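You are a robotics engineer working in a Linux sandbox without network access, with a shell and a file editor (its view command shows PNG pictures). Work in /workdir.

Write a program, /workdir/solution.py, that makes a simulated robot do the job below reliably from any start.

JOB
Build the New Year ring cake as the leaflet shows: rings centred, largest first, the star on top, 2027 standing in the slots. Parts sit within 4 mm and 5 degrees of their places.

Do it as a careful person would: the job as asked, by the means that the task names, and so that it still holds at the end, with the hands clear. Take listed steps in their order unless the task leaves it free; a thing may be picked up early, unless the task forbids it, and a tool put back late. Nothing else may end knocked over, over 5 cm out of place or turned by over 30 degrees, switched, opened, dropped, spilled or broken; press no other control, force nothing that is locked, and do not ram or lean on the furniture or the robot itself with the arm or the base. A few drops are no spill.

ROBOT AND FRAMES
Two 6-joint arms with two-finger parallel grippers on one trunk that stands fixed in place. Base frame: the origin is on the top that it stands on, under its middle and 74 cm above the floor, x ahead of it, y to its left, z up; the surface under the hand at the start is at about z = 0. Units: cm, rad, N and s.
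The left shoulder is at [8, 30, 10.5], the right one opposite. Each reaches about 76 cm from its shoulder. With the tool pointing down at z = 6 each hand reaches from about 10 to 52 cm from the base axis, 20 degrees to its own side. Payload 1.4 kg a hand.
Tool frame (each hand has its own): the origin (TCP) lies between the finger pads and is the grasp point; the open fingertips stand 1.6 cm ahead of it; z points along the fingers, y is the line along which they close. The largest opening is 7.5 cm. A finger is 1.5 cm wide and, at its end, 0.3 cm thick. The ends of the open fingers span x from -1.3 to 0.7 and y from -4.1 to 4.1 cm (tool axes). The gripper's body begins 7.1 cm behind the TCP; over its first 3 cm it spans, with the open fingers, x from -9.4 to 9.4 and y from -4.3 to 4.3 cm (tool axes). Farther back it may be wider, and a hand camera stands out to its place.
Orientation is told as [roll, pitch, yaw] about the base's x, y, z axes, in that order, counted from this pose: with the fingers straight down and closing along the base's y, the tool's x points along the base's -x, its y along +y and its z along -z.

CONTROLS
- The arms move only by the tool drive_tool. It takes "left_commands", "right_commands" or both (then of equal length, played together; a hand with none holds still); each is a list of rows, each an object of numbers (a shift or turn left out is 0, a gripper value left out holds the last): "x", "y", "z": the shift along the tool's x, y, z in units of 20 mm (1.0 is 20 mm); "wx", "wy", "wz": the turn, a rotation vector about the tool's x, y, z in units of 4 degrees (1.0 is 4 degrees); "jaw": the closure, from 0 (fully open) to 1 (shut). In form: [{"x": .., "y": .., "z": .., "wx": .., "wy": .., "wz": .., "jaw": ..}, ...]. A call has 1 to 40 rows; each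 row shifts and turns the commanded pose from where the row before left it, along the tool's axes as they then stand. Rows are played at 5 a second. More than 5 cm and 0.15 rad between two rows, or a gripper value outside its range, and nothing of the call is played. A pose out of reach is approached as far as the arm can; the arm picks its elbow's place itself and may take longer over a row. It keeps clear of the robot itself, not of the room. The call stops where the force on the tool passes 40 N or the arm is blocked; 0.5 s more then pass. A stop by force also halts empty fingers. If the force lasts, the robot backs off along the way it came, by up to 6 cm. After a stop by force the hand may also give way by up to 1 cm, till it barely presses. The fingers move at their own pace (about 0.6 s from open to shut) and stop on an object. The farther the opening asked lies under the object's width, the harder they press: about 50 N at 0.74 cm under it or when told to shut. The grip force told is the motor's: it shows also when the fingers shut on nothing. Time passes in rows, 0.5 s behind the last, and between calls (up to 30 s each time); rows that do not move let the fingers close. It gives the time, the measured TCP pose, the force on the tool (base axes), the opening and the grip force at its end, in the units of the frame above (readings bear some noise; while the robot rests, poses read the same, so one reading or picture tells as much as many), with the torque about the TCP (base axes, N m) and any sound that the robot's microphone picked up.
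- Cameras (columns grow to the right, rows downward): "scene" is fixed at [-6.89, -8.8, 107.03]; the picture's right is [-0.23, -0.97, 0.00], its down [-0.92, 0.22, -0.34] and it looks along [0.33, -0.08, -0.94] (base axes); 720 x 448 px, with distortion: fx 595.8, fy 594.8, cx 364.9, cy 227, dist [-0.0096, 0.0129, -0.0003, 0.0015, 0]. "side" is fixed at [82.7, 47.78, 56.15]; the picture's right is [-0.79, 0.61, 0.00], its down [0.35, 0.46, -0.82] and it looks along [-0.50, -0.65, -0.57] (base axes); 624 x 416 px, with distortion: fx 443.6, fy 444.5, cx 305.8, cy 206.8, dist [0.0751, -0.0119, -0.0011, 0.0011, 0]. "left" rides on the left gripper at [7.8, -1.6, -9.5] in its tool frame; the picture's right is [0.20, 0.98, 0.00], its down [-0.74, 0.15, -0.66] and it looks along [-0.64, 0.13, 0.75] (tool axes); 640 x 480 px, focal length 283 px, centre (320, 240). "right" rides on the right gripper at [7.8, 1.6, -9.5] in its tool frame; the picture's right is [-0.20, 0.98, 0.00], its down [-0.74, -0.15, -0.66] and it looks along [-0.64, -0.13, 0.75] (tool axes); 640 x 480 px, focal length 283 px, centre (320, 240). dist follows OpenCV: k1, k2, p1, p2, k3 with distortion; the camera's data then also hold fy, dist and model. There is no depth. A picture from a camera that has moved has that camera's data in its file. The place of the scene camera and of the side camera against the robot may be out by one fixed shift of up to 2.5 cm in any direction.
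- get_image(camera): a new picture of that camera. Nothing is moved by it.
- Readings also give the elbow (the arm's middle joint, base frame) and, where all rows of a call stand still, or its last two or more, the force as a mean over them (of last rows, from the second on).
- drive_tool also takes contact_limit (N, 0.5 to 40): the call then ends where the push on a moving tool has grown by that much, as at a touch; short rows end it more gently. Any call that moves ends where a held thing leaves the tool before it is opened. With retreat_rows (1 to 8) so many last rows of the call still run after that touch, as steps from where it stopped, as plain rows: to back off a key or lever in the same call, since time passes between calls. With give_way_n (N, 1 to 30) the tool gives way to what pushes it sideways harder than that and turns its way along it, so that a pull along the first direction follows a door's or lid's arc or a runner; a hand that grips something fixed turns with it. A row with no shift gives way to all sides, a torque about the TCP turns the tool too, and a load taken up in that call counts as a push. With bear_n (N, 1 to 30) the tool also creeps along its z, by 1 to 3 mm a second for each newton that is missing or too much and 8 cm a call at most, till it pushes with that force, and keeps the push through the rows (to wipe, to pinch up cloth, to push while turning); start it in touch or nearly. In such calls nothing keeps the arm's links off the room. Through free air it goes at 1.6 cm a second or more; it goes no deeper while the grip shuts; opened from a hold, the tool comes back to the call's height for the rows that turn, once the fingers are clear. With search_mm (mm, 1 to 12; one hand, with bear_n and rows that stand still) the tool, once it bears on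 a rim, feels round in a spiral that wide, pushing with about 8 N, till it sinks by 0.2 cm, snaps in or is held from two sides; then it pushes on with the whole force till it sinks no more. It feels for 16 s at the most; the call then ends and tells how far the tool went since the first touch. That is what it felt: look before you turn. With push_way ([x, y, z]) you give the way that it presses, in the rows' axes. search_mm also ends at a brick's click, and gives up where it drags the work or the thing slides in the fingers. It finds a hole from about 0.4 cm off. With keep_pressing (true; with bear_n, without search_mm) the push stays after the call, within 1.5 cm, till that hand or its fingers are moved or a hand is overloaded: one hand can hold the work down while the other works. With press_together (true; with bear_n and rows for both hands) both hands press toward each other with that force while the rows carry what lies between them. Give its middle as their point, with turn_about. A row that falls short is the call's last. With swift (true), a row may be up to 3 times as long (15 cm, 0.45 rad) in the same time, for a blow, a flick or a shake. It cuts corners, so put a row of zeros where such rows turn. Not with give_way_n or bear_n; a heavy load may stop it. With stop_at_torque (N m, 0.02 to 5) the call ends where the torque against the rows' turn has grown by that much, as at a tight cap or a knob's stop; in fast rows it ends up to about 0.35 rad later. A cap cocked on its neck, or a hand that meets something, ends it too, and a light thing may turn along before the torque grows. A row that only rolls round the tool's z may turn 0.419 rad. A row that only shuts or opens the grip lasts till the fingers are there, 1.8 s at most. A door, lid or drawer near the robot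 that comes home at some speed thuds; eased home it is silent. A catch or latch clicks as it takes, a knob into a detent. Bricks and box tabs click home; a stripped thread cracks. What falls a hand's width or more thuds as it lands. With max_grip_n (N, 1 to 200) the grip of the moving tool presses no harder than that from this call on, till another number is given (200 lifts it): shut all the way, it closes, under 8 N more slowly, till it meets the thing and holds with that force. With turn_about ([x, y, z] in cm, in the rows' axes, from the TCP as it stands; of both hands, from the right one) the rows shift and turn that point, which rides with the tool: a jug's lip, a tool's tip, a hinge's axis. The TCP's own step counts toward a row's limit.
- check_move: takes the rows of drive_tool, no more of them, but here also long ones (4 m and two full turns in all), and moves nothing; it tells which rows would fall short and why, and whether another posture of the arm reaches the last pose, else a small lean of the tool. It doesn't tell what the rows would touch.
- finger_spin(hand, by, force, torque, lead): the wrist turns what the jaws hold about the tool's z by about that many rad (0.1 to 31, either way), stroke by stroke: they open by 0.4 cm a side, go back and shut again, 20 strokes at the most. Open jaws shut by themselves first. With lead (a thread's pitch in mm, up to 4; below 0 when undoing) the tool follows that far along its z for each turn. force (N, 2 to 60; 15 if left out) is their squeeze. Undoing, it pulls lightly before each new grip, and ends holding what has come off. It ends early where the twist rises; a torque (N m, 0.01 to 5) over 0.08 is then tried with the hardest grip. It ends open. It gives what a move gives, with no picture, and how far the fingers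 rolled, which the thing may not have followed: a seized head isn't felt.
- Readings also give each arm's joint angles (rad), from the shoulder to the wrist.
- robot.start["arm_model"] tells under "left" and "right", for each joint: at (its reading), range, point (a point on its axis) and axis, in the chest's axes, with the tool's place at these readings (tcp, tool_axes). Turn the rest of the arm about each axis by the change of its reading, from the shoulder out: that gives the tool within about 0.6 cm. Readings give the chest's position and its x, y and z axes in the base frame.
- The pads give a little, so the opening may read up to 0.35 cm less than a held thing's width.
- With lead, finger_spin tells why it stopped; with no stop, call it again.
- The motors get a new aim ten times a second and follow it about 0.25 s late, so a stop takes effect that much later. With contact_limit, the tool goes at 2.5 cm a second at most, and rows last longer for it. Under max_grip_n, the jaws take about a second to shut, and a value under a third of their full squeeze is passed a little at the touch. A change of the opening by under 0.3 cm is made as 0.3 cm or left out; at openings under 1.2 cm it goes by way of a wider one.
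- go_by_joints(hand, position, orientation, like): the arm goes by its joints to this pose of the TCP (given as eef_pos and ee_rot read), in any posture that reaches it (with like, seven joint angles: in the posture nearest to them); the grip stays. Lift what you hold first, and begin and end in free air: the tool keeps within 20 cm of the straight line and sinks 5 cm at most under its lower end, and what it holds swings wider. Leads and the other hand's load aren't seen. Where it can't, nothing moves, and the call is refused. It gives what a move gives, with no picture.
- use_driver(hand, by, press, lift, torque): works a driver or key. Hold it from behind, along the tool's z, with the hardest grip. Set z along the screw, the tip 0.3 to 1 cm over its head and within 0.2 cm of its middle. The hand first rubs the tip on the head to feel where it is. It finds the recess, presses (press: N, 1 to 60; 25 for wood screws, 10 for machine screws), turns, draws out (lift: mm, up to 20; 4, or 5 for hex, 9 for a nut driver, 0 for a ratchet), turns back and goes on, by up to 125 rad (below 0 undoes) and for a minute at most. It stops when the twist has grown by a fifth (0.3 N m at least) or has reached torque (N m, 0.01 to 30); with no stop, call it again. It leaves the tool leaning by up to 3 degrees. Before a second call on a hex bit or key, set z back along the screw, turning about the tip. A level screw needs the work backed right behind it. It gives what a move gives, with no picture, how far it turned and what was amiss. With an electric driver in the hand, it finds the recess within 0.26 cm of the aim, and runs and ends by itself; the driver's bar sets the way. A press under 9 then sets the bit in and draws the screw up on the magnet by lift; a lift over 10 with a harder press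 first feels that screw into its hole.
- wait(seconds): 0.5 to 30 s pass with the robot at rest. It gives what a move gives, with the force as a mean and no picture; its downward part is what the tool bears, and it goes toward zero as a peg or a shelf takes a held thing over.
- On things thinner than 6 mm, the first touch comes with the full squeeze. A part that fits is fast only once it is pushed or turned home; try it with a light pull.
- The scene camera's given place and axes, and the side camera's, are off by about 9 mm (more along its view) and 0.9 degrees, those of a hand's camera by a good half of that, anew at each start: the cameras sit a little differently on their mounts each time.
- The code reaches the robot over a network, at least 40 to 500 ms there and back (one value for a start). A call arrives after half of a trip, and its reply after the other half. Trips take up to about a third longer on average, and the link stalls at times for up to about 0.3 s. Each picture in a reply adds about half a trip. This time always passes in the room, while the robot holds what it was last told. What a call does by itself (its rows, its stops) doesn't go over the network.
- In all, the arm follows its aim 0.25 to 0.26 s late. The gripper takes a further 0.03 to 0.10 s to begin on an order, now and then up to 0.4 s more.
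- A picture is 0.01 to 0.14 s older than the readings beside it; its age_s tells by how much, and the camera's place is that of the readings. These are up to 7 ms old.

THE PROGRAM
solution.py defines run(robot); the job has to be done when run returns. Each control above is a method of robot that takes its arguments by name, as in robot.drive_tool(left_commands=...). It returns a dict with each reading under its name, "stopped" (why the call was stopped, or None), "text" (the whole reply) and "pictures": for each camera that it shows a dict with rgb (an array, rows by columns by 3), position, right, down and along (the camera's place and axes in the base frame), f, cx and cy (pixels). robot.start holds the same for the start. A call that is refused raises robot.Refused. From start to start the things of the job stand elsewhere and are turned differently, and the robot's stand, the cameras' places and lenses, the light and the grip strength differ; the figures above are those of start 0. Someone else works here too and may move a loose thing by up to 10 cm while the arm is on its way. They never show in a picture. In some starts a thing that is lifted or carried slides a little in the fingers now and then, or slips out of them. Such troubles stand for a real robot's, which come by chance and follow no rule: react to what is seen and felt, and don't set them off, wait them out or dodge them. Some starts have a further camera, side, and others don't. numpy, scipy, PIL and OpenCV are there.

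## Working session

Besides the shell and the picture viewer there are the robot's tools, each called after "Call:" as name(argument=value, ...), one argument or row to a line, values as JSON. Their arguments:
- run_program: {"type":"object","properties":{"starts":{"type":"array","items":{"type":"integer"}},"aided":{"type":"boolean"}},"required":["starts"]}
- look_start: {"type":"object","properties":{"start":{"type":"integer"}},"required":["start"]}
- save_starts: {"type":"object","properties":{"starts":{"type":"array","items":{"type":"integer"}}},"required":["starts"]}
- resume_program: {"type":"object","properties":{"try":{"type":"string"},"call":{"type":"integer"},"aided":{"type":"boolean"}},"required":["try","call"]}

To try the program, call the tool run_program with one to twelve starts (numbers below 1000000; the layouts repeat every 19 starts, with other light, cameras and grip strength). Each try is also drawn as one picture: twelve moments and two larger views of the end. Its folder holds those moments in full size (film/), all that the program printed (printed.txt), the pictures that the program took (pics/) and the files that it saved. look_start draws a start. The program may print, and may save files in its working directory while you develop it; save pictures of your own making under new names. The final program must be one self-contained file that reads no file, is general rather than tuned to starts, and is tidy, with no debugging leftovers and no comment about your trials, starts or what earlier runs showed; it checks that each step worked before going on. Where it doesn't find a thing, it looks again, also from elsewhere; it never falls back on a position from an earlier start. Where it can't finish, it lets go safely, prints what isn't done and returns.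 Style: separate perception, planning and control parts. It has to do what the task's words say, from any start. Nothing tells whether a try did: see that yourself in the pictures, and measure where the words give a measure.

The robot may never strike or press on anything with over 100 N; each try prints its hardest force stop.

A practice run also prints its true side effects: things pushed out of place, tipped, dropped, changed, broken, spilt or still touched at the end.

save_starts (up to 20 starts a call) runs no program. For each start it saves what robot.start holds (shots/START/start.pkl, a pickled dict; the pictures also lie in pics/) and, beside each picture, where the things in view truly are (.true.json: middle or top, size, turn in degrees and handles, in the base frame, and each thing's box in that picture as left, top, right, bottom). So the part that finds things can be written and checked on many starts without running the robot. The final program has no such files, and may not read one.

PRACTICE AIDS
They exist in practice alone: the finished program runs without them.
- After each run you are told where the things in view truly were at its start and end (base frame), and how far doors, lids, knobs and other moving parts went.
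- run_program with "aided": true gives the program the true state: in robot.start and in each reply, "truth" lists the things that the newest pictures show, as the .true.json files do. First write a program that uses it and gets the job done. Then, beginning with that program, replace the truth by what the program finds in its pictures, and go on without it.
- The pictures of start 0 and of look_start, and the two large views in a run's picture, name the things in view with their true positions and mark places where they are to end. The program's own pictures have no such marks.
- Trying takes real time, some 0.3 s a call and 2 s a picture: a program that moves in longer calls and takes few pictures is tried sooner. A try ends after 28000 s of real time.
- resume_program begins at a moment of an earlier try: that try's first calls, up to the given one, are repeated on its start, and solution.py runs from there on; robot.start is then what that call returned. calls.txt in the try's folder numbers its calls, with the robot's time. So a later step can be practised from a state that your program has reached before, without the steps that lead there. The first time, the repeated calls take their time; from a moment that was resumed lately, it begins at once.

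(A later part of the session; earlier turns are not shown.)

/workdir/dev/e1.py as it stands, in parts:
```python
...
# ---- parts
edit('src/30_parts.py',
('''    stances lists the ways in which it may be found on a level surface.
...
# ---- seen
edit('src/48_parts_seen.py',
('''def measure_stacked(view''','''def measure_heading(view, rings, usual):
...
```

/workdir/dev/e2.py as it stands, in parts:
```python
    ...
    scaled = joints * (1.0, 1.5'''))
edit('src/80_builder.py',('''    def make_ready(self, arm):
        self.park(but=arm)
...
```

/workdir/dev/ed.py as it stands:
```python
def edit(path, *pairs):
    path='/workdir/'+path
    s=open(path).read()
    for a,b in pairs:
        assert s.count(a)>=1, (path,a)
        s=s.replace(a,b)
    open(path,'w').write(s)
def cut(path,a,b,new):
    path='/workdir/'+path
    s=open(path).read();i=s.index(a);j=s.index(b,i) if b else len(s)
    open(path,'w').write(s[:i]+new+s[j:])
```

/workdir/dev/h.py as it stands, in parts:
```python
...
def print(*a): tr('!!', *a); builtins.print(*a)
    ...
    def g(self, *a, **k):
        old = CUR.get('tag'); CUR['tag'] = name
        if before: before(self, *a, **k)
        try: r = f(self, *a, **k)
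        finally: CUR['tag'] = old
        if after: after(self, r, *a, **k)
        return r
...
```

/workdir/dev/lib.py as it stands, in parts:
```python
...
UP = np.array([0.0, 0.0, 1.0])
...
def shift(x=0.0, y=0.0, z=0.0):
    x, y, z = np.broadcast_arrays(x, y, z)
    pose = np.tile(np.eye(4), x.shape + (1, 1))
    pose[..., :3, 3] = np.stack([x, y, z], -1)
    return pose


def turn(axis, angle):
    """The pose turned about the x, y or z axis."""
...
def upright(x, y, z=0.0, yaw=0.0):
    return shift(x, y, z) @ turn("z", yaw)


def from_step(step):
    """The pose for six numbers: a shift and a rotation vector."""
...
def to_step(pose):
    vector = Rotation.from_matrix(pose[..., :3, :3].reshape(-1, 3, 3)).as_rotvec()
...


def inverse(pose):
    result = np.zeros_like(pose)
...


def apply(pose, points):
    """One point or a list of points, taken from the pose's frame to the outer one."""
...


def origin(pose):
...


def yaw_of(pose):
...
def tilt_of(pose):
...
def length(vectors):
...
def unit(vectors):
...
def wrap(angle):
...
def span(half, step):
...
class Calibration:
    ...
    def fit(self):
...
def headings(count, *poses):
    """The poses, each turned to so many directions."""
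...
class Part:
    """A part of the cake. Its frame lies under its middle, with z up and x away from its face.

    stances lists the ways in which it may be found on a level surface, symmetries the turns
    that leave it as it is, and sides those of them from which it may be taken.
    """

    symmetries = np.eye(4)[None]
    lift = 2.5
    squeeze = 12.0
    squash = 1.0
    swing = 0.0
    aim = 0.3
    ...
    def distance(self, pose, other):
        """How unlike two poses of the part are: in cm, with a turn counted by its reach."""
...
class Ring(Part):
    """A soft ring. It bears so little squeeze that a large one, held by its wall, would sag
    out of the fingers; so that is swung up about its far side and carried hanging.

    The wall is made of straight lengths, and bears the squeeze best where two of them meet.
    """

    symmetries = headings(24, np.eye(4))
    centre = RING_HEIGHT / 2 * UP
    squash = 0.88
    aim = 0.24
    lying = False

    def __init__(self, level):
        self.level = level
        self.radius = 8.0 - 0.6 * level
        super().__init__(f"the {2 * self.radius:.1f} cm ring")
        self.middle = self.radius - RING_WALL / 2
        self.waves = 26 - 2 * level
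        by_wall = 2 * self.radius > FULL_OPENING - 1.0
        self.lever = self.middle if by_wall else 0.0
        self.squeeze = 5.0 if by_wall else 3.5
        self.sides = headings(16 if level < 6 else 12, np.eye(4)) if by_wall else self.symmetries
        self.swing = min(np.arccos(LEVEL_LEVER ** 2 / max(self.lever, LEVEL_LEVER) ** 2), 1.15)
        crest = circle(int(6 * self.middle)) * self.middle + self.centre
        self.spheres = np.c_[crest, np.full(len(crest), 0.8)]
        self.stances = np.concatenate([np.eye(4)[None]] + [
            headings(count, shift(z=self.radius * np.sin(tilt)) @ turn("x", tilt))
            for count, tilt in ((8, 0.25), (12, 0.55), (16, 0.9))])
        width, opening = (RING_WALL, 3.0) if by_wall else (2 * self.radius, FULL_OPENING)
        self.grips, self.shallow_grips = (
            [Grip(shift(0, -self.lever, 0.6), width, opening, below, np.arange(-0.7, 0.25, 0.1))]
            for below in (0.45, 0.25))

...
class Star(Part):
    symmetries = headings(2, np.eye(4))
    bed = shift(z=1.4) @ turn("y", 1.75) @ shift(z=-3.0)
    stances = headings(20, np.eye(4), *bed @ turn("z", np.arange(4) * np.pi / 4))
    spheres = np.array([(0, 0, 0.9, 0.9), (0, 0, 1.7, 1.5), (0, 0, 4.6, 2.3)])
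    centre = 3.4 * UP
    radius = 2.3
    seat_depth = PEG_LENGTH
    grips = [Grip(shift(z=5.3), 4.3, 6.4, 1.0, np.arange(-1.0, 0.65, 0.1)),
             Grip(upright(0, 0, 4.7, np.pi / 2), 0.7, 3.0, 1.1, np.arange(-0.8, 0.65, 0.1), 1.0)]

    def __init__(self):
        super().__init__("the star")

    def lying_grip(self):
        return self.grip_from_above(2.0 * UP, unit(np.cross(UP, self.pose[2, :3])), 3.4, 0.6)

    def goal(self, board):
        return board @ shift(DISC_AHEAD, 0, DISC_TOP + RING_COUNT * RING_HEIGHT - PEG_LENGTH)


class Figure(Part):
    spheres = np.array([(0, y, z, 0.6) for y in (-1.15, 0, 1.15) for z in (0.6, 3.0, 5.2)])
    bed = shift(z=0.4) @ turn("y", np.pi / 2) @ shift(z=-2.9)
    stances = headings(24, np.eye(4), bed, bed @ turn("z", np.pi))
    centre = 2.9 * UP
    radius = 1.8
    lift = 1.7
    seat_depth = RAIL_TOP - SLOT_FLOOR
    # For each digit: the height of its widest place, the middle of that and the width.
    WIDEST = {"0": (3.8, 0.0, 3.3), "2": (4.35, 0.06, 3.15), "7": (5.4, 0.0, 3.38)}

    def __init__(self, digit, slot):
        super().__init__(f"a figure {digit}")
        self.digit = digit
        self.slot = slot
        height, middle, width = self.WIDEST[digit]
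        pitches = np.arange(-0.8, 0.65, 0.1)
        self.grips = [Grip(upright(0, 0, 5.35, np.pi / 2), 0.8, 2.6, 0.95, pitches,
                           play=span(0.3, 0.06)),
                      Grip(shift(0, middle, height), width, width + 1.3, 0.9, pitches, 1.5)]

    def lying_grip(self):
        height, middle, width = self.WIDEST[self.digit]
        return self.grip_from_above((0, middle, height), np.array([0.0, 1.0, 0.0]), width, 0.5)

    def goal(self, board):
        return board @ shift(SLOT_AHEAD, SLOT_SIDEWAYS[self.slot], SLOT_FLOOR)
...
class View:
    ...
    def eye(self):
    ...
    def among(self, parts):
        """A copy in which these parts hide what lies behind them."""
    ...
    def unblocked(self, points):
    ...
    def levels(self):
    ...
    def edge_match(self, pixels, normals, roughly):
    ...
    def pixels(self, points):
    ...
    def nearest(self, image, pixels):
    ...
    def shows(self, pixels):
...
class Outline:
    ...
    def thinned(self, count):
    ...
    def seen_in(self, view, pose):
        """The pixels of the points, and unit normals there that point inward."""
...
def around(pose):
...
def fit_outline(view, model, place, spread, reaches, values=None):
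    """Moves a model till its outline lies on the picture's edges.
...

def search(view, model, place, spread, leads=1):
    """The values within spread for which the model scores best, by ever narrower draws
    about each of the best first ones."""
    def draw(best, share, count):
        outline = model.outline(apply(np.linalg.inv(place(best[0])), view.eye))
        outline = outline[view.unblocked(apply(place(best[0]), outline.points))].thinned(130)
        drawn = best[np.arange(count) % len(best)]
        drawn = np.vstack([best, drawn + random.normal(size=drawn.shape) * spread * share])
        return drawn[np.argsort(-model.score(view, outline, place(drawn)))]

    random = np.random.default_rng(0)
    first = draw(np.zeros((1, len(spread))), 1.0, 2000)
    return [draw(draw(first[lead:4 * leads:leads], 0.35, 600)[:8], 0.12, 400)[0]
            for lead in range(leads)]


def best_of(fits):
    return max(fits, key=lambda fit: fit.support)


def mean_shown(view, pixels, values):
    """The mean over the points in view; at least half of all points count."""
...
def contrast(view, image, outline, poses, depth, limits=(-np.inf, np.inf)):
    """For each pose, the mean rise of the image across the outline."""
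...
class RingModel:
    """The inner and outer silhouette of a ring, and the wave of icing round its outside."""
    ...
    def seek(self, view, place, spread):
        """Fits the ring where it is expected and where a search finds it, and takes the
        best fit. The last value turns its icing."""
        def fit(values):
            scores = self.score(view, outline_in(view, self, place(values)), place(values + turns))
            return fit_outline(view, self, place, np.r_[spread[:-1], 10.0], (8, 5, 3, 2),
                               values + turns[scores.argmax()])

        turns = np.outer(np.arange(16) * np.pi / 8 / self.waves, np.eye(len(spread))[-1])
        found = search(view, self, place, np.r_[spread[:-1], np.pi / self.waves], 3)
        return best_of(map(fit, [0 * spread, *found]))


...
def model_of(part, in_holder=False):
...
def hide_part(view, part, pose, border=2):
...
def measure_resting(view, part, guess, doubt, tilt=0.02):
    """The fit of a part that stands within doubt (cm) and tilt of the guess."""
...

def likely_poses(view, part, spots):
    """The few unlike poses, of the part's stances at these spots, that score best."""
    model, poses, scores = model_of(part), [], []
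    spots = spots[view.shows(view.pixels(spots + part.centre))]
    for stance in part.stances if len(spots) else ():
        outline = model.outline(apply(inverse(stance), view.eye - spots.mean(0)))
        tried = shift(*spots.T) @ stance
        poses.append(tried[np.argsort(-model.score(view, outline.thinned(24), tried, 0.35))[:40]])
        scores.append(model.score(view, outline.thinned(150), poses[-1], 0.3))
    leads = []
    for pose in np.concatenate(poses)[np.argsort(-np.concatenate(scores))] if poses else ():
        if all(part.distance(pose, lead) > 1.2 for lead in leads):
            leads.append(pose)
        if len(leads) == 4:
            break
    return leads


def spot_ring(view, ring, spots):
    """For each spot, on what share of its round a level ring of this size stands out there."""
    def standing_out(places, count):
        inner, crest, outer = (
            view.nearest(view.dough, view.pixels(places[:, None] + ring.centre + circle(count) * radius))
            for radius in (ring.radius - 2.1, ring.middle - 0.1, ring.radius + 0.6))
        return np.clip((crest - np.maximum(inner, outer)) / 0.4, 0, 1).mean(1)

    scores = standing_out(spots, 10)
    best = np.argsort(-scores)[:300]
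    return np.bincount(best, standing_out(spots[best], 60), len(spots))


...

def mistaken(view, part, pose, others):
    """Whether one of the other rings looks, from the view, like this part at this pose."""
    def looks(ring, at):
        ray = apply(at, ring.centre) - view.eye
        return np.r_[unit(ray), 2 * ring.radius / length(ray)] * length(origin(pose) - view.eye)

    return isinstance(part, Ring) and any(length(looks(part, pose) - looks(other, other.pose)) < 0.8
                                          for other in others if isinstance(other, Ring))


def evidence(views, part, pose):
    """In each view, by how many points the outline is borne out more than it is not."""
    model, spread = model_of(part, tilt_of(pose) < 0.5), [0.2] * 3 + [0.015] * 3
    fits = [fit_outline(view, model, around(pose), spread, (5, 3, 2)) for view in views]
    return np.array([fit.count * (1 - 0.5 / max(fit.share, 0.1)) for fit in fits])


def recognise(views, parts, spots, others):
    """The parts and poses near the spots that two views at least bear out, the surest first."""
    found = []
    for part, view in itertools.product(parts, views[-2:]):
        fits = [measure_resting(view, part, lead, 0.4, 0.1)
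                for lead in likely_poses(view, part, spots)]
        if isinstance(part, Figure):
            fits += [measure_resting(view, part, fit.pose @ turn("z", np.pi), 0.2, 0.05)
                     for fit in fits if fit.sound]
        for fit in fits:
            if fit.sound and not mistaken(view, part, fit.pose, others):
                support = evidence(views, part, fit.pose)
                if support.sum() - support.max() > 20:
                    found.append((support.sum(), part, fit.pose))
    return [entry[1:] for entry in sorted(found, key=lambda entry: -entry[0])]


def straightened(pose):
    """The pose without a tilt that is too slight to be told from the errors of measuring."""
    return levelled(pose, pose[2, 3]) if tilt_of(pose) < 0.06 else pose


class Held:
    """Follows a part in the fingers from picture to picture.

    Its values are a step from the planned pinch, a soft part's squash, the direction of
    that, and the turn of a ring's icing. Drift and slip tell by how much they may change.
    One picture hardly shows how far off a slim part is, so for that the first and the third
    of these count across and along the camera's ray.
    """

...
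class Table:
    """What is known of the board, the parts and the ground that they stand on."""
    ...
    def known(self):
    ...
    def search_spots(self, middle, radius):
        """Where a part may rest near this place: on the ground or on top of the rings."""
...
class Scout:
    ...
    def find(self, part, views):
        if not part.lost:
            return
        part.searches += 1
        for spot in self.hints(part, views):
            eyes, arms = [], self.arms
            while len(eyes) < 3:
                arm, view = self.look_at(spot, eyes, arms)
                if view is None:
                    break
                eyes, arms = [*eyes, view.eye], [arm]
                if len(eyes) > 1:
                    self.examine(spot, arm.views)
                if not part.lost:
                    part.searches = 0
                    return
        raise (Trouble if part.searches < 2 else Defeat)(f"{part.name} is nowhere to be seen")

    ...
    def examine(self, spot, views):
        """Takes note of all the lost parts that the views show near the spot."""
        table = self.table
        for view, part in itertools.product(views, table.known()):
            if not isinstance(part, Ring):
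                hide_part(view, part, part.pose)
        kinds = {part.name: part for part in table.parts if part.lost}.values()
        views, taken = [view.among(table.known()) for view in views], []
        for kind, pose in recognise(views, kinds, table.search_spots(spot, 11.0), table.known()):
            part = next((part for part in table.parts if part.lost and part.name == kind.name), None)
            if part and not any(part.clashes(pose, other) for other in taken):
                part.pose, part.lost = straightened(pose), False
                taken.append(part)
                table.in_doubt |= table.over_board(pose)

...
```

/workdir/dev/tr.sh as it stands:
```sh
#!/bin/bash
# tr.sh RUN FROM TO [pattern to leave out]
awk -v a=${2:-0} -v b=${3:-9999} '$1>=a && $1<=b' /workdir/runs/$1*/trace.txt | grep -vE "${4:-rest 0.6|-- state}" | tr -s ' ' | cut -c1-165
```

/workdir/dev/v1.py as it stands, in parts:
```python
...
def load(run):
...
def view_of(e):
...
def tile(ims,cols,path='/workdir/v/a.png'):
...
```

View /workdir/v/a.png

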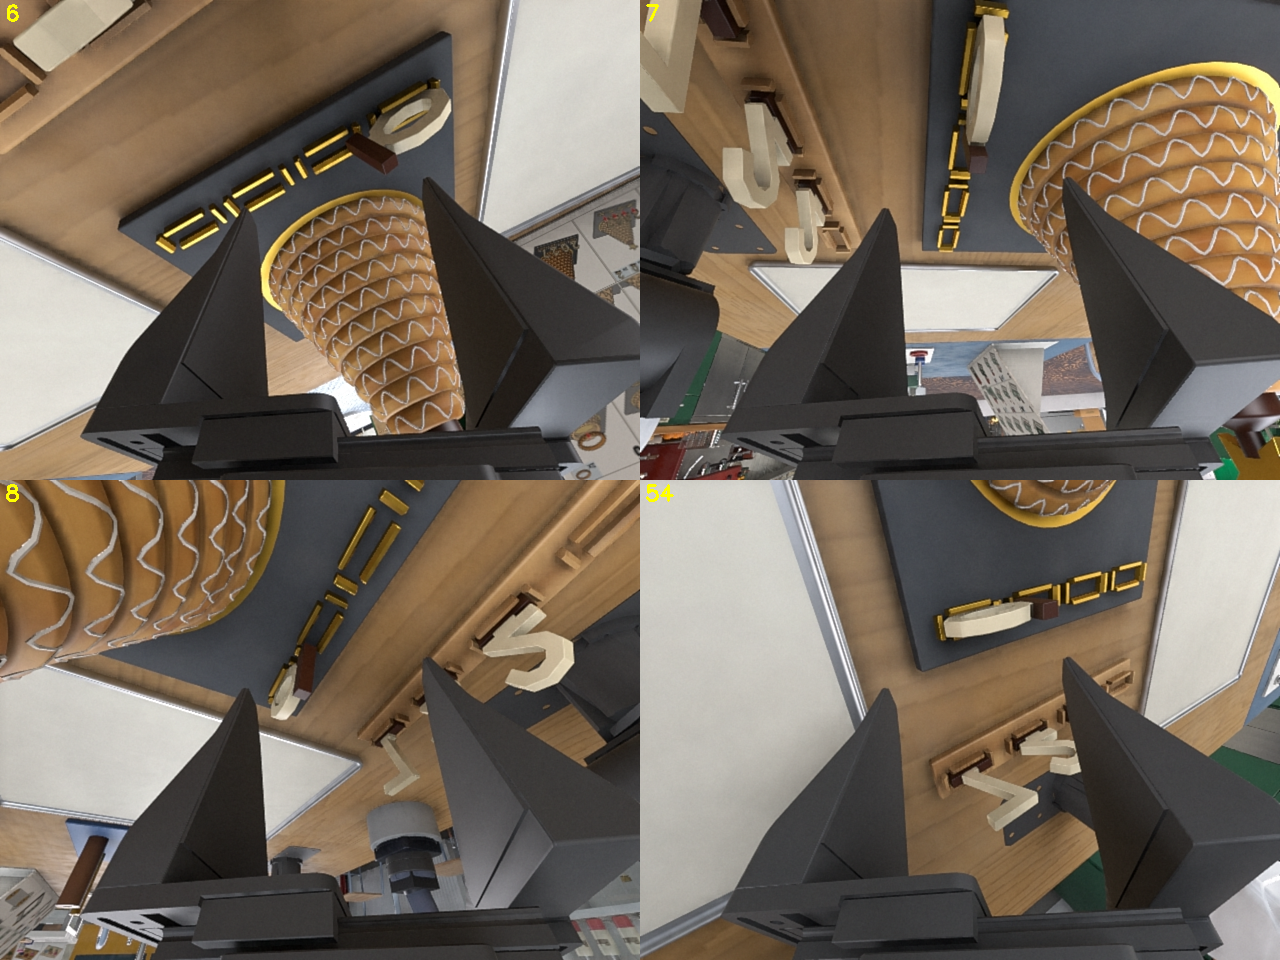

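```bash
cd /workdir; cp dev/lib.py dev/lib_044.py; python3 - <<'E'
import sys;sys.path.insert(0,'dev')
from ed import *
cut('src/40_view.py','def search(view, model','def best_of(','''def joint_score(views, model, poses, **options):
    """How well the views together show the model, at poses that are much like the first."""
    def score(view):
        outline = model.outline(apply(np.linalg.inv(poses[0]), view.eye))
        outline = outline[view.unblocked(apply(poses[0], outline.points))].thinned(130)
        return model.score(view, outline, poses, **options)

    return sum(map(score, views))


def search(views, model, place, spread, leads=1):
    """The values within spread for which the model scores best, by ever narrower draws
    about each of the best first ones."""
    def draw(best, share, count):
        drawn = best[np.arange(count) % len(best)]
        drawn = np.vstack([best, drawn + random.normal(size=drawn.shape) * spread * share])
        return drawn[np.argsort(-joint_score(views, model, place(drawn)))]

    random = np.random.default_rng(0)
    first = draw(np.zeros((1, len(spread))), 1.0, 2000)
    return [draw(draw(first[lead:4 * leads:leads], 0.35, 600)[:8], 0.12, 400)[0]
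            for lead in range(leads)]


''')
edit('src/44_ring.py',('search(view, self','search([view], self'))
edit('src/46_solid.py',('search(view, self','search([view], self'))
cut('src/48_parts_seen.py','def likely_poses(','def spot_ring(','''def unlike(part, poses, scores, count):
    """The best few poses that differ well from each other."""
    chosen = []
    for pose in poses[np.argsort(-scores)]:
        if all(part.distance(pose, other) > 1.0 for other in chosen):
            chosen.append(pose)
        if len(chosen) == count:
            break
    return chosen


def likely_poses(view, part, spots):
    """The poses, of the part's stances at these spots, that stand out most in one view."""
    model, poses, scores = model_of(part), [], []
    spots = spots[view.shows(view.pixels(spots + part.centre))]
    if not len(spots):
        return []
    for stance in part.stances if part.pose is not None else part.level_stances:
        outline = model.outline(apply(inverse(stance), view.eye - spots.mean(0)))
        tried = shift(*spots.T) @ stance
        poses.append(tried[np.argsort(-model.score(view, outline.thinned(24), tried, 0.35))[:40]])
        scores.append(model.score(view, outline.thinned(150), poses[-1], 0.3))
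    return unlike(part, np.concatenate(poses), np.concatenate(scores), 20)


''')
cut('src/48_parts_seen.py','def mistaken(','def straightened(','''def evidence(views, part, pose):
    """In each view, by how many points the outline is borne out more than it is not."""
    model, spread = model_of(part, tilt_of(pose) < 0.2), [0.2] * 3 + [0.02] * 3
    fits = [fit_outline(view, model, around(pose), spread, (5, 3, 2)) for view in views]
    return np.array([fit.count * (1 - 0.5 / max(fit.share, 0.1)) for fit in fits])


def candidates(views, part, spots):
    """Poses that stand out in one of the last two views, moved to where all views agree."""
    def refined(lead):
        def place(values):
            return lead @ shift(*part.centre) @ from_step(values) @ shift(*-part.centre)

        return place(search(views, model, place, np.repeat([0.25, 0.12], 3))[0])

    model, poses, scores = model_of(part), [], []
    for view in views[-2:]:
        for lead in likely_poses(view, part, spots):
            ray = unit(apply(lead, part.centre) - view.eye)
            poses.append(shift(*np.outer(np.roll(span(2.4, 0.15), 17), ray).T) @ lead)
            scores.append(joint_score(views, model, poses[-1], depth=0.3))
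    leads = unlike(part, np.concatenate(poses), np.concatenate(scores), 5) if poses else []
    return [refined(lead) for lead in leads]


def recognise(views, parts, spots):
    """The parts and poses near the spots that two views at least bear out, the surest first."""
    found = []
    for part in parts:
        for pose in candidates(views, part, spots):
            support = np.sort(evidence(views, part, pose))
            if support[-2] > 20 and support.sum() > 40:
                found.append((support.sum(), part, pose))
    return [entry[1:] for entry in sorted(found, key=lambda entry: -entry[0])]


''')
edit('src/30_parts.py',
('''    stances lists the ways in which it may be found on a level surface, symmetries the turns
    that leave it as it is, and sides those of them from which it may be taken.''',
'''    level_stances lists the ways in which it may stand, stances those in which it may be found
    after a fall, symmetries the turns that leave it as it is, and sides those of them from
    which it may be taken.'''),
('''    symmetries = headings(24, np.eye(4))
    centre = RING''','''    symmetries = headings(24, np.eye(4))
    level_stances = np.eye(4)[None]
    centre = RING'''),
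('''np.concatenate([np.eye(4)[None]] + [''','''np.concatenate([self.level_stances] + ['''),
('''    stances = headings(20, np.eye(4), *bed''','''    level_stances = headings(20, np.eye(4))
    stances = headings(20, np.eye(4), *bed'''),
('''    stances = headings(24, np.eye(4), bed, bed @ turn("z", np.pi))
''','''    level_stances = headings(24, np.eye(4))
    stances = headings(24, *shift(z=[3.0, 2.7, 2.7, 1.9, 1.9, 1.0, 1.0, 0.6, 0.6, 1.0, 1.0])
                       @ turn("y", np.array([0, 0.45, -0.45, 0.9, -0.9, 1.25, -1.25, 1.57, -1.57, 1.9, -1.9]))
                       @ shift(z=-2.9), *shift(z=2.2) @ turn("x", np.array([-1.65, 1.65])) @ shift(z=-2.9))
'''))
edit('src/80_builder.py',('''        for kind, pose in recognise(views, kinds, table.search_spots(spot, 11.0), table.known()):''','''        for kind, pose in recognise(views, kinds, table.search_spots(spot, 11.0)):'''),
('self.examine(spot, arm.views)','self.examine(spot, arm.views[-4:])'))
E
dev/build.sh; cd dev; cat > n2.py <<'E'
from st import *
import time,re
def tpose(e,t):
    B=e['truth']['slate cake board'];W=e['board']@inverse(upright(*B['centre'][:2],0,np.radians(B['yaw']+90)))
    return apply(W,t['centre']),t['tilt'],np.degrees(yaw_of(W))+t['yaw']+90
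def names(p):
    if isinstance(p,Ring): return ['almond ring%.1f'%(2*p.radius)]
    if isinstance(p,Star): return ['chocolate star topper']
    return {'2':['two0','two1'],'0':['chocolate figure zero'],'7':['chocolate figure seven']}[p.digit]
def terr(e,p,pose):
    mid={Ring:.7,Star:3.45,Figure:2.9}[type(p)];c=apply(pose,mid*UP)
    ts=[tpose(e,e['truth'][k]) for k in names(p) if k in e['truth']]
    if not ts: return 99,0,0
    t=min(ts,key=lambda t:length(t[0]-c));return length(t[0]-c),np.degrees(tilt_of(pose))-t[1],np.degrees(wrap(yaw_of(pose)-np.radians(t[2])))
def case(L,ii,lost,spot,fresh=False,verbose=True):
    e=L[ii[-1]];t=Table([shift(6,-30),shift(6,30)]);t.board=e['board']
    for k,(p,pose) in enumerate(zip(t.parts,e['poses'])):
        p.pose=pose;p.lost=pose is None or k in lost
        if p.lost and fresh: p.pose=None
    V=[view_of(L[i]) for i in ii]
    for v,p in itertools.product(V,t.known()):
        if not isinstance(p,Ring): hide_part(v,p,p.pose)
    V=[v.among(t.known()) for v in V];spots=t.search_spots(np.r_[spot[:2],.4],11.);t0=time.time()
    for p in {t.parts[k].name:t.parts[k] for k in lost}.values():
        o=[]
        for pose in candidates(V,p,spots):
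            ev=evidence(V,p,pose);d=terr(e,p,pose);s=np.sort(ev);ok=s[-2]>20 and s.sum()>40
            good=d[0]<.8 and abs(d[1])<10 and (abs(d[2])<15 or not isinstance(p,Figure) or p.digit=='0' or tilt_of(pose)>.5)
            if ok or good: o.append((ev.sum(),('OK' if good else 'FALSE') if ok else 'miss','%s d%.1f T%d Y%d'%(ev.astype(int),*d)))
        print('  ',p.name[-11:],*['%s %s'%x[1:] for x in sorted(o)[::-1][:4]],sep=' | ')
    print('   %.1fs'%(time.time()-t0))
if __name__=='__main__':
    L=load('044_start110')
    for ii in ((6,7),(6,7,8),(11,12),(53,54)): print(ii);case(L,ii,[12],np.array([26,-20.]))
    L=load('043_start110')
    for ii in ((8,9),): print(ii);case(L,ii,[12],np.array([24,-24.]))
E
python3 n2.py; grep -n "look_at\|DROP\|found" ../runs/043*/trace.txt | head -12;  ./tr.sh 041_start9 560 700 "rest|state" | cut -c1-150 | head -40
```

```text
(6, 7)
   | a figure 0 | OK [34 57] d0.3 T0 Y0 | OK [35 50] d0.3 T0 Y179 | miss [42 13] d0.6 T-1 Y2
   9.8s
(6, 7, 8)
   | a figure 0 | OK [33 55 38] d0.3 T0 Y179 | OK [34 52 38] d0.3 T0 Y0 | OK [41 42 40] d0.2 T1 Y0
   10.8s
(11, 12)
   | a figure 0 | OK [41 38] d0.2 T-1 Y-1 | OK [39 34] d0.2 T-1 Y-179 | FALSE [43 20] d0.5 T-10 Y177
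   9.9s
(53, 54)
   | a figure 0 | OK [37 37] d0.2 T-2 Y-178 | OK [36 35] d0.2 T0 Y0 | miss [-44  36] d0.4 T6 Y1
   10.0s
(8, 9)
   | a figure 0 | OK [51 64] d0.3 T0 Y160 | OK [47 59] d0.3 T2 Y-23 | FALSE [43 50] d0.7 T16 Y-10 | FALSE [27 48] d0.7 T21 Y179
   9.1s
8: 671    DROPPED in row 10/13 at [ 25.83 -22.27   9.69] ([28.7, -25.2, 2.7], -107.0, 82)
11: 676 look_at [ 27.84 -25.54   5.  ] 0
12: 681 look_at [ 38.59 -25.65   8.2 ] 1
17: 687 look_at [ 27.84 -25.54   5.  ] 2
24: 698 look_at [ 38.59 -25.65   8.2 ] 3
35: 708 look_at [ 38.57 -25.62  12.4 ] 0
36: 724 look_at [ 38.57 -25.62  12.4 ] 1
38: 731       found a figure 0 [ 25.8  -23.91   1.85] Y-25 err [ 0.24 -0.01 -0.46] T82/82
39: 731 look_at [ 38.57 -25.62  12.4 ] 2
41: 762 look_at [ 44.  -30.4   0.4] 0
42: 768 look_at [ 44.  -30.4   0.4] 1
44: 774 look_at [ 44.  -30.4   0.4] 2
 565 ** MOVED almond ring12.4 [45.3, -21.2, 6.1] -40.0 -> [46.3, -30.7, 4.0] 40.0 tilt 31
 565 #84 held 0.81 1.40/2 [0.19 0. 0.46 0.04 0.04 0.07 0.93] err [-0.3 -0.04 0.32] T3/8 OFF [-0.2 -0.57] z-0.9 T8 Y81
 565 seat [0. 0. 0.] board 0.03/2
 572 !! Trouble: the right arm was stopped: stopped in row 1 (right hand): the held thing left the tool; the commanded pose is now the measured one
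 572 look_at [ 45.74 -21.98 4. ] 0
 575 look_at [ 45.74 -21.98 4. ] 1
 581 look_at [ 45.74 -21.98 4. ] 2
 591 look_at [ 45.74 -21.98 4. ] 3
 600 inspected #88 16.0:0.19 14.8:0.19 13.6:0.35 12.4:LOST 11.2:LOST
 600 look_at [ 45.7 -21.85 5.4 ] 0
 608 look_at [ 45.7 -21.85 5.4 ] 1
 612 #90 recognise ring:0 ring:-108
 612 look_at [ 45.7 -21.85 5.4 ] 2
 626 #91 recognise
 641 look_at [ 47.6 -30.8 0.4] 0
 648 look_at [ 47.6 -30.8 0.4] 1
 654 #94 recognise ring:-135 ring:-143 ring:-149 ring:-18 ring:185 ring:-18
 654 found the 12.4 cm ring [ 46.35 -31.16 3.06] Y38 err [-0.32 -0.09 -0.15] T31/33
 654 look_at [ 45.18 -22.81 0.4 ] 0
 667 look_at [ 45.18 -22.81 0.4 ] 1
 673 #96 recognise ring:-218
 673 look_at [ 45.18 -22.81 0.4 ] 2
 680 #97 recognise
 689 look_at [ 48.4 -30.8 0.4] 0
 696 look_at [ 48.4 -30.8 0.4] 1
```

```bash
cd /workdir/dev; cat > n3.py <<'E'
from n2 import *
L=load('041_start9')
for ii,s in (((89,90),(45.7,-21.8)),((88,89,90,91),(45.7,-21.8)),((93,94),(47.6,-30.8)),((93,94,95,96),(45,-22.8))): print(ii);case(L,ii,[3,4],np.array(s))
E
python3 n3.py > /tmp/n3.txt 2>&1 &
cat > n4.py <<'E'
from n2 import *
for r in sys.argv[1:]:
    L=load(r);ii=[i for i,e in enumerate(L) if e['tag']=='look_at'];first=min([i for i,e in enumerate(L) if e['tag'] in('sight','run','track')]+[999]);ii=[i for i in ii if i<first]
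    e=L[ii[-1]];print(r,ii)
    for k in range(1,len(ii)-2,2):
        vs=ii[max(0,k-3):k+1];v=view_of(L[vs[-1]]);ray=v.pose[:3,:3]@unit(np.array([0,-100,283.]));spot=v.eye-ray*(v.eye[2]-.4)/ray[2]
        lost=[j for j,p in enumerate(L[vs[-1]]['poses']) if p is None]
        print(' ',vs,spot);case(L,vs,lost,spot,True)
E
python3 n4.py 041_start9 041_start110 031_start7 > /tmp/n4.txt 2>&1; wait; cat /tmp/n3.txt /tmp/n4.txt | cut -c1-190
```

```text
(89, 90)
   | 2.4 cm ring | miss [ 37 -18] d0.2 T0 Y-121
   | 1.2 cm ring | OK [64 31] d0.4 T2 Y122
   9.6s
(88, 89, 90, 91)
   | 2.4 cm ring
   | 1.2 cm ring
   12.2s
(93, 94)
   | 2.4 cm ring | OK [63 61] d0.4 T-1 Y-137 | OK [67 55] d0.4 T-2 Y-122 | OK [60 57] d0.4 T-1 Y-154 | miss [-15 -13] d0.7 T-8 Y-170
   | 1.2 cm ring
   7.2s
(93, 94, 95, 96)
   | 2.4 cm ring | OK [ 69  56  48 -12] d0.4 T0 Y-122 | OK [11 50 47  0] d0.3 T1 Y-124 | miss [-26   9   2 -23] d0.6 T1 Y-121
   | 1.2 cm ring
   12.7s
041_start9 [19, 20, 21, 22, 23, 24, 25, 26, 27, 28]
  [19, 20] [25.57 -2.44  0.4 ]
   | the star | OK [61 60] d0.6 T0 Y179 | OK [59 58] d0.6 T1 Y-179 | OK [58 56] d0.4 T0 Y-178 | OK [55 55] d0.6 T0 Y-176
   | a figure 2
   | a figure 0
   | a figure 7
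   7.1s
  [19, 20, 21, 22] [ 21.59 -24.9    0.4 ]
   | a figure 2 | OK [ 3  9 52 57] d0.5 T0 Y0 | OK [ 0 11 52 40] d0.4 T1 Y1
   | a figure 0 | OK [ 0 15 26 61] d0.5 T0 Y-179 | OK [ 0 17 25 60] d0.6 T0 Y-179 | OK [ 0 12 25 61] d0.6 T0 Y-1 | OK [ 0 15 26 51] d0.5 T1 Y0
   | a figure 7
   9.2s
  [21, 22, 23, 24] [ 20.39 -30.83   0.4 ]
   | a figure 0 | OK [28 61 46 47] d0.5 T0 Y-178 | OK [27 59 47 48] d0.6 T1 Y0 | OK [29 60 46 37] d0.5 T0 Y-178 | OK [25 58 46 39] d0.5 T1 Y0
   | a figure 7
   6.1s
  [23, 24, 25, 26] [ 24.48 -14.5    0.4 ]
   | a figure 7 | OK [ 0  7 27 51] d0.4 T1 Y0 | OK [ 3  3 27 50] d0.4 T0 Y1
   3.0s
041_start110 [19, 20, 21, 22, 23, 24, 25, 26, 27]
  [19, 20] [19.24 -5.49  0.4 ]
   | the star | OK [64 62] d0.4 T0 Y179 | OK [61 63] d0.5 T0 Y179 | miss [24 14] d0.4 T1 Y170 | miss [ 58 -24] d0.7 T2 Y-179
   | a figure 2
   | a figure 0
   | a figure 7 | miss [13  8] d0.6 T6 Y-1
   7.8s
  [19, 20, 21, 22] [ 15.14 -17.7    0.4 ]
   | a figure 2 | OK [ 4  4 46 34] d0.2 T0 Y3
   | a figure 0
   | a figure 7 | OK [13 16 41 27] d0.2 T0 Y-2 | OK [12  9 39 30] d0.2 T0 Y-1
   8.9s
  [21, 22, 23, 24] [ 15.97 -28.53   0.4 ]
   | a figure 0 | miss [ 9  0  0 11] d0.7 T1 Y6
   | a figure 2 | OK [31 10 38 41] d0.1 T1 Y0 | OK [32  9 37 40] d0.2 T2 Y1 | OK [23  0 38 19] d0.7 T0 Y-3
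   5.7s
031_start7 [10, 11, 12, 13, 14, 15, 16, 17]
  [10, 11] [ 19.74 -20.09   0.4 ]
   | the star
   | a figure 2 | OK [48 41] d0.3 T0 Y-1 | OK [38 35] d0.3 T0 Y0
   | a figure 0
   | a figure 7 | OK [35 21] d0.4 T1 Y-1 | miss [-23  25] d0.5 T5 Y0
   7.8s
  [10, 11, 12, 13] [ 22.44 -31.55   0.4 ]
   | the star
   | a figure 0 | OK [ 0  0 77 38] d0.4 T3 Y178 | OK [ 0  0 56 51] d0.2 T1 Y0 | OK [ 0  0 43 54] d0.2 T2 Y-179 | OK [ 0  0 37 34] d0.4 T7 Y-178
   6.7s
  [12, 13, 14, 15] [ 22.61 -31.46   0.4 ]
   | the star
   3.3s
```

```bash
cd /workdir/dev; cat > n5.py <<'E'
from n2 import *
L=load('041_start9');e=L[90];t=Table([shift(6,-30),shift(6,30)]);t.board=e['board']
for k,(p,pose) in enumerate(zip(t.parts,e['poses'])): p.pose=pose;p.lost=k in (3,4)
V={i:view_of(L[i]).among(t.known()) for i in (88,89,90,91,93,94)}
A=candidates([V[89],V[90]],t.rings[4],t.search_spots(np.array([45.7,-21.8,.4]),11.))[0]
B=candidates([V[93],V[94]],t.rings[3],t.search_spots(np.array([47.6,-30.8,.4]),11.))[0]
ims=[]
for i,v in V.items():
    im=None;o=[]
    for p,pose in ((t.rings[4],A),(t.rings[3],B)):
        f=fit_outline(v,model_of(p),around(pose),[.2]*3+[.02]*3,(5,3,2));g=measure_resting(v,p,pose,.3,.05);o.append('%.2f/%d %.2f/%d'%(f.share,f.count,g.share,g.count));im=draw(v,model_of(p),f.pose,im,2)
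    print(i,*o,sep=' | ');ims.append(im[:720,160:1120])
tile([cv2.resize(i,None,fx=.66,fy=.66,interpolation=cv2.INTER_AREA) for i in ims],3)
E
python3 n5.py
```

```text
88 | 0.60/87 0.62/103 | 0.63/97 0.65/101
89 | 0.60/104 0.63/111 | 0.67/137 0.68/138
90 | 0.38/62 0.42/69 | 0.44/78 0.42/73
91 | 0.27/16 0.42/28 | 0.20/15 0.61/43
93 | 0.49/97 0.52/101 | 0.81/166 0.83/170
94 | 0.28/53 0.49/95 | 0.79/166 0.80/168
```

View /workdir/v/a.png

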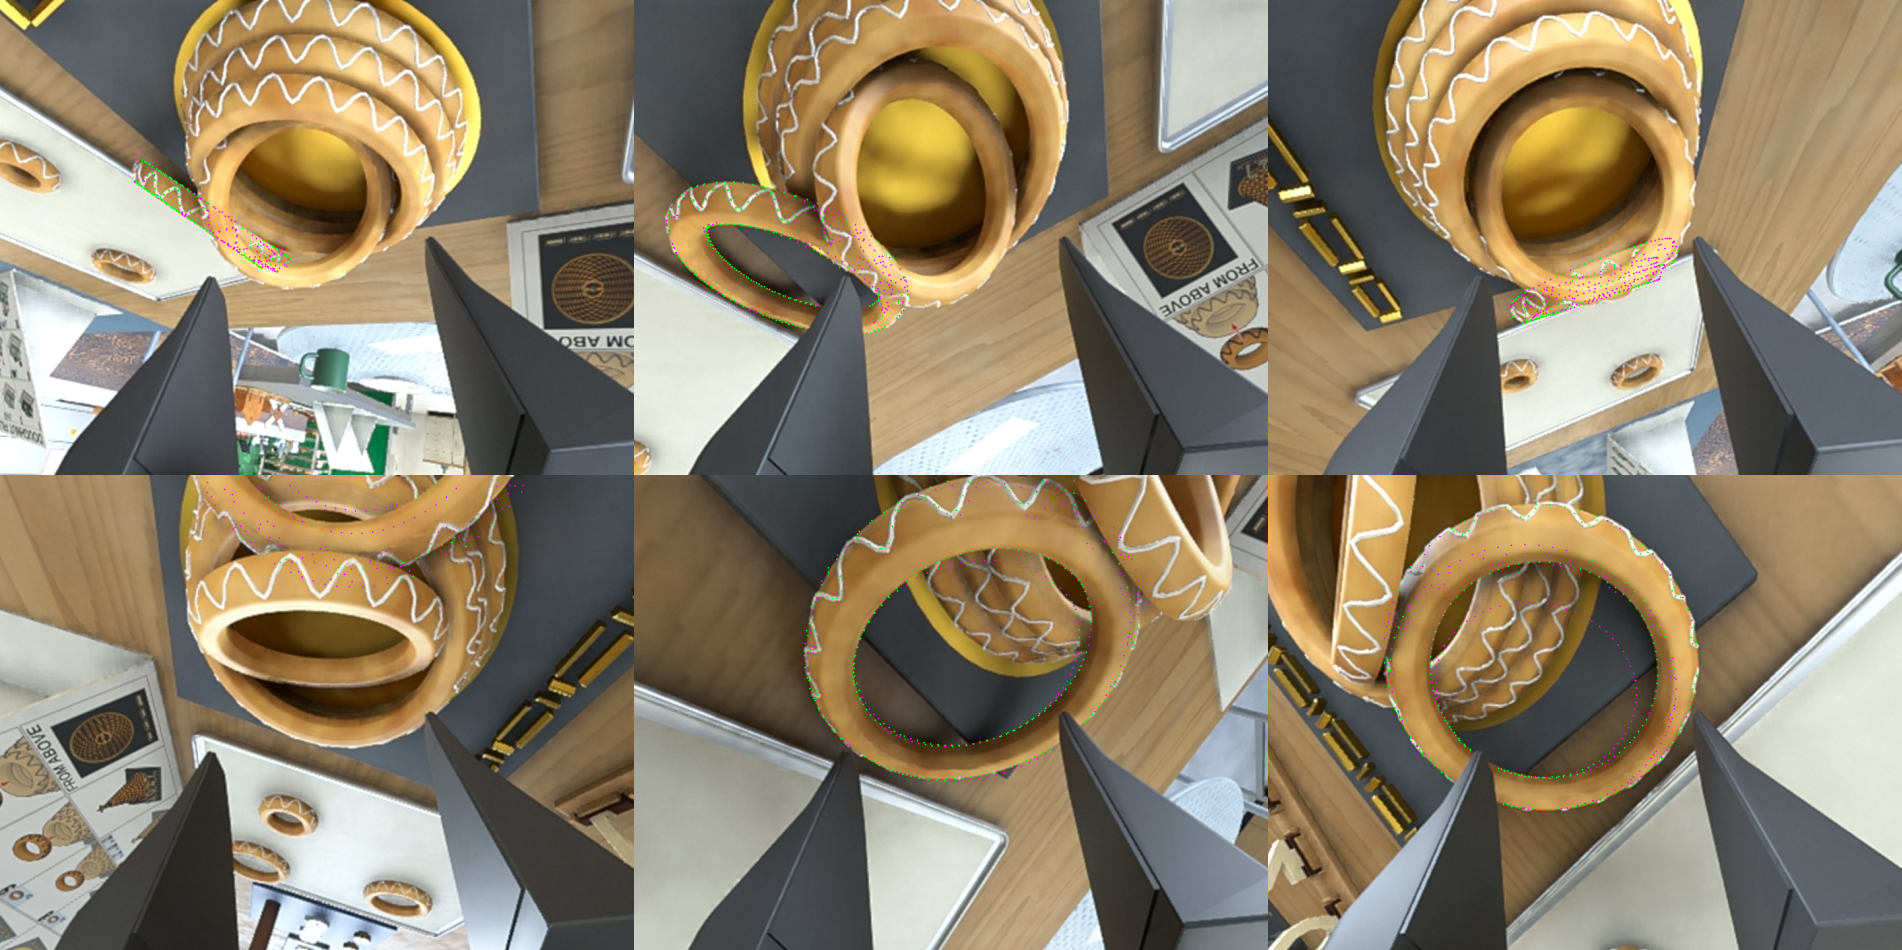

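```bash
cd /workdir/dev; cat > n6.py <<'E'
from n2 import *
import lib
L=load('041_start9');e=L[90];t=Table([shift(6,-30),shift(6,30)]);t.board=e['board']
for k,(p,pose) in enumerate(zip(t.parts,e['poses'])): p.pose=pose;p.lost=k in (3,4)
V={i:view_of(L[i]).among(t.known()) for i in (88,89,90,91,93,94,95,96)}
spots=t.search_spots(np.array([45.7,-21.8,.4]),11.)
old=RingModel.score
def mk(w,wi):
    def score(self,view,outline,poses,depth=.25):
        s=old(self,view,outline,poses,depth)
        if depth>.25:
            c=view.pixels(apply(poses,self.crest[::max(1,len(self.crest)*2//max(len(outline.points),1))]*(1-.25/self.middle,1-.25/self.middle,1)));s=s-w*mean_shown(view,c,view.nearest(view.icing,c))
        return s
    return score
S0={k:t.rings[k].stances for k in (3,4)}
for name,w,dense in (('base',0,0),('crest',.8,0),('dense',0,1),('both',.8,1),('both2',1.6,1)):
    RingModel.score=mk(w,0);o=[];t0=time.time()
    for k in (4,3):
        p=t.rings[k]
        p.stances=S0[k] if not dense else np.concatenate([np.eye(4)[None]]+[headings(int(5+p.radius*4.5*np.sin(a)),shift(z=p.radius*np.sin(a))@turn('x',a)) for a in (.2,.4,.6,.8,1.)])
        for i,v in V.items():
            ls=likely_poses(v,p,spots);T=tpose(L[i],L[i]['truth'][names(p)[0]]);r='-'
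            for n,l in enumerate(ls):
                c=apply(l,p.centre);ray=unit(c-v.eye);d=T[0]-c
                if length(d-ray*(d@ray))<.8 and abs(d@ray)<2.5 and abs(np.degrees(tilt_of(l))-T[1])<13: r='%d'%n;break
            o.append(r)
        o.append('|')
    print(name,*o,'%.0fs'%(time.time()-t0),flush=True)
E
python3 n6.py; grep -n "found\|DROP\|Trouble" ../runs/037_start110/trace.txt ../runs/037_start9/trace.txt | grep -v "figure\|star " | cut -c1-170 | head -20
```

```text
base - 3 - - - - 6 - | - 3 - - 0 0 0 - | 31s
crest - 4 12 - - - 3 - | - 2 - - 0 0 0 - | 31s
dense - 15 - 0 - - - - | - 2 - - 0 7 0 - | 80s
both - - - 11 - - - - | - 8 - - 0 2 0 - | 79s
both2 - - - - - - - - | - 11 - - 0 0 0 - | 73s
../runs/037_start9/trace.txt:160: 610 !! Trouble: the fingers did not close well on the 8.8 cm ring
../runs/037_start9/trace.txt:163: 613 !! Trouble: the 8.8 cm ring is not where it was
../runs/037_start9/trace.txt:189: 894 !! Trouble: the 8.8 cm ring is nowhere to be seen
```

```bash
cd /workdir/dev; cat > n6.py <<'E'
from n2 import *
import lib
L=load('041_start9');e=L[90];t=Table([shift(6,-30),shift(6,30)]);t.board=e['board']
for k,(p,pose) in enumerate(zip(t.parts,e['poses'])): p.pose=pose;p.lost=k in (3,4)
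V={i:view_of(L[i]).among(t.known()) for i in (88,89,90,91,93,94)}
spots=t.search_spots(np.array([45.7,-21.8,.4]),11.)
A=[c for c in candidates([V[89],V[90]],t.rings[4],spots) if terr(L[90],t.rings[4],c)[0]<.8][0];print(origin(A),to_step(A)[3:])
B=candidates([V[93],V[94]],t.rings[3],spots)[0]
pickle.dump((A,B),open('/tmp/ab.pkl','wb'))
ims=[]
for i,v in V.items():
    p=t.rings[4];m=model_of(p);f=fit_outline(v,m,around(A),[.2]*3+[.02]*3,(5,3,2));o=m.outline(apply(inverse(A),v.eye)).thinned(150);ls=likely_poses(v,p,spots)
    def parts(pose):
        o=m.outline(apply(inverse(pose),v.eye)).thinned(150);rim=o[o.kind==0];px,n=rim.seen_in(v,pose);ic=v.pixels(apply(pose,o.points[o.kind==1]))
        return np.array([contrast(v,v.dough,rim,pose[None],.35)[0],contrast(v,v.levels[...,0],rim,pose[None],.3,(0,.8))[0],mean_shown(v,ic,v.nearest(v.icing,ic)),mean_shown(v,px,v.edge_match(px,n,True))])
    print(i,'%.2f/%d'%(f.share,f.count),parts(f.pose),*[parts(ls[k]) for k in (0,3,10,19)])
    im=draw(v,m,f.pose,None,2)
    for k in (0,3): im=draw(v,m,ls[k],im,2,(255,0,0))
    ims.append(im[:720,160:1120])
tile([cv2.resize(i,None,fx=.66,fy=.66,interpolation=cv2.INTER_AREA) for i in ims],3)
E
python3 n6.py
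```

```text
[ 45.92 -23.18   4.57] [ 0.23 -0.93 -2.53]
88 0.71/118 [0.14 0.23 0.27 0.43] [0.19 0.26 0.27 0.27] [0.23 0.23 0.37 0.28] [0.14 0.27 0.28 0.29] [0.14 0.24 0.15 0.25]
89 0.84/160 [0.1  0.35 0.55 0.56] [0.42 0.41 0.17 0.42] [0.2  0.37 0.24 0.43] [0.23 0.36 0.09 0.24] [0.31 0.33 0.18 0.25]
90 0.66/128 [0.08 0.23 0.34 0.53] [0.22 0.35 0.35 0.42] [0.22 0.35 0.34 0.32] [0.21 0.32 0.21 0.23] [0.21 0.32 0.17 0.29]
91 0.85/176 [0.2  0.54 0.76 0.59] [0.46 0.38 0.16 0.4 ] [0.27 0.43 0.31 0.4 ] [0.41 0.36 0.12 0.32] [0.26 0.37 0.31 0.33]
93 0.27/24 [0.06 0.14 0.25 0.39] [0.36 0.34 0.2  0.3 ] [0.32 0.31 0.2  0.31] [0.25 0.23 0.28 0.17] [0.2  0.23 0.2  0.22]
94 0.48/47 [0.12 0.22 0.72 0.43] [0.31 0.48 0.38 0.4 ] [0.53 0.56 0.09 0.33] [0.43 0.49 0.1  0.35] [0.34 0.39 0.2  0.24]
```

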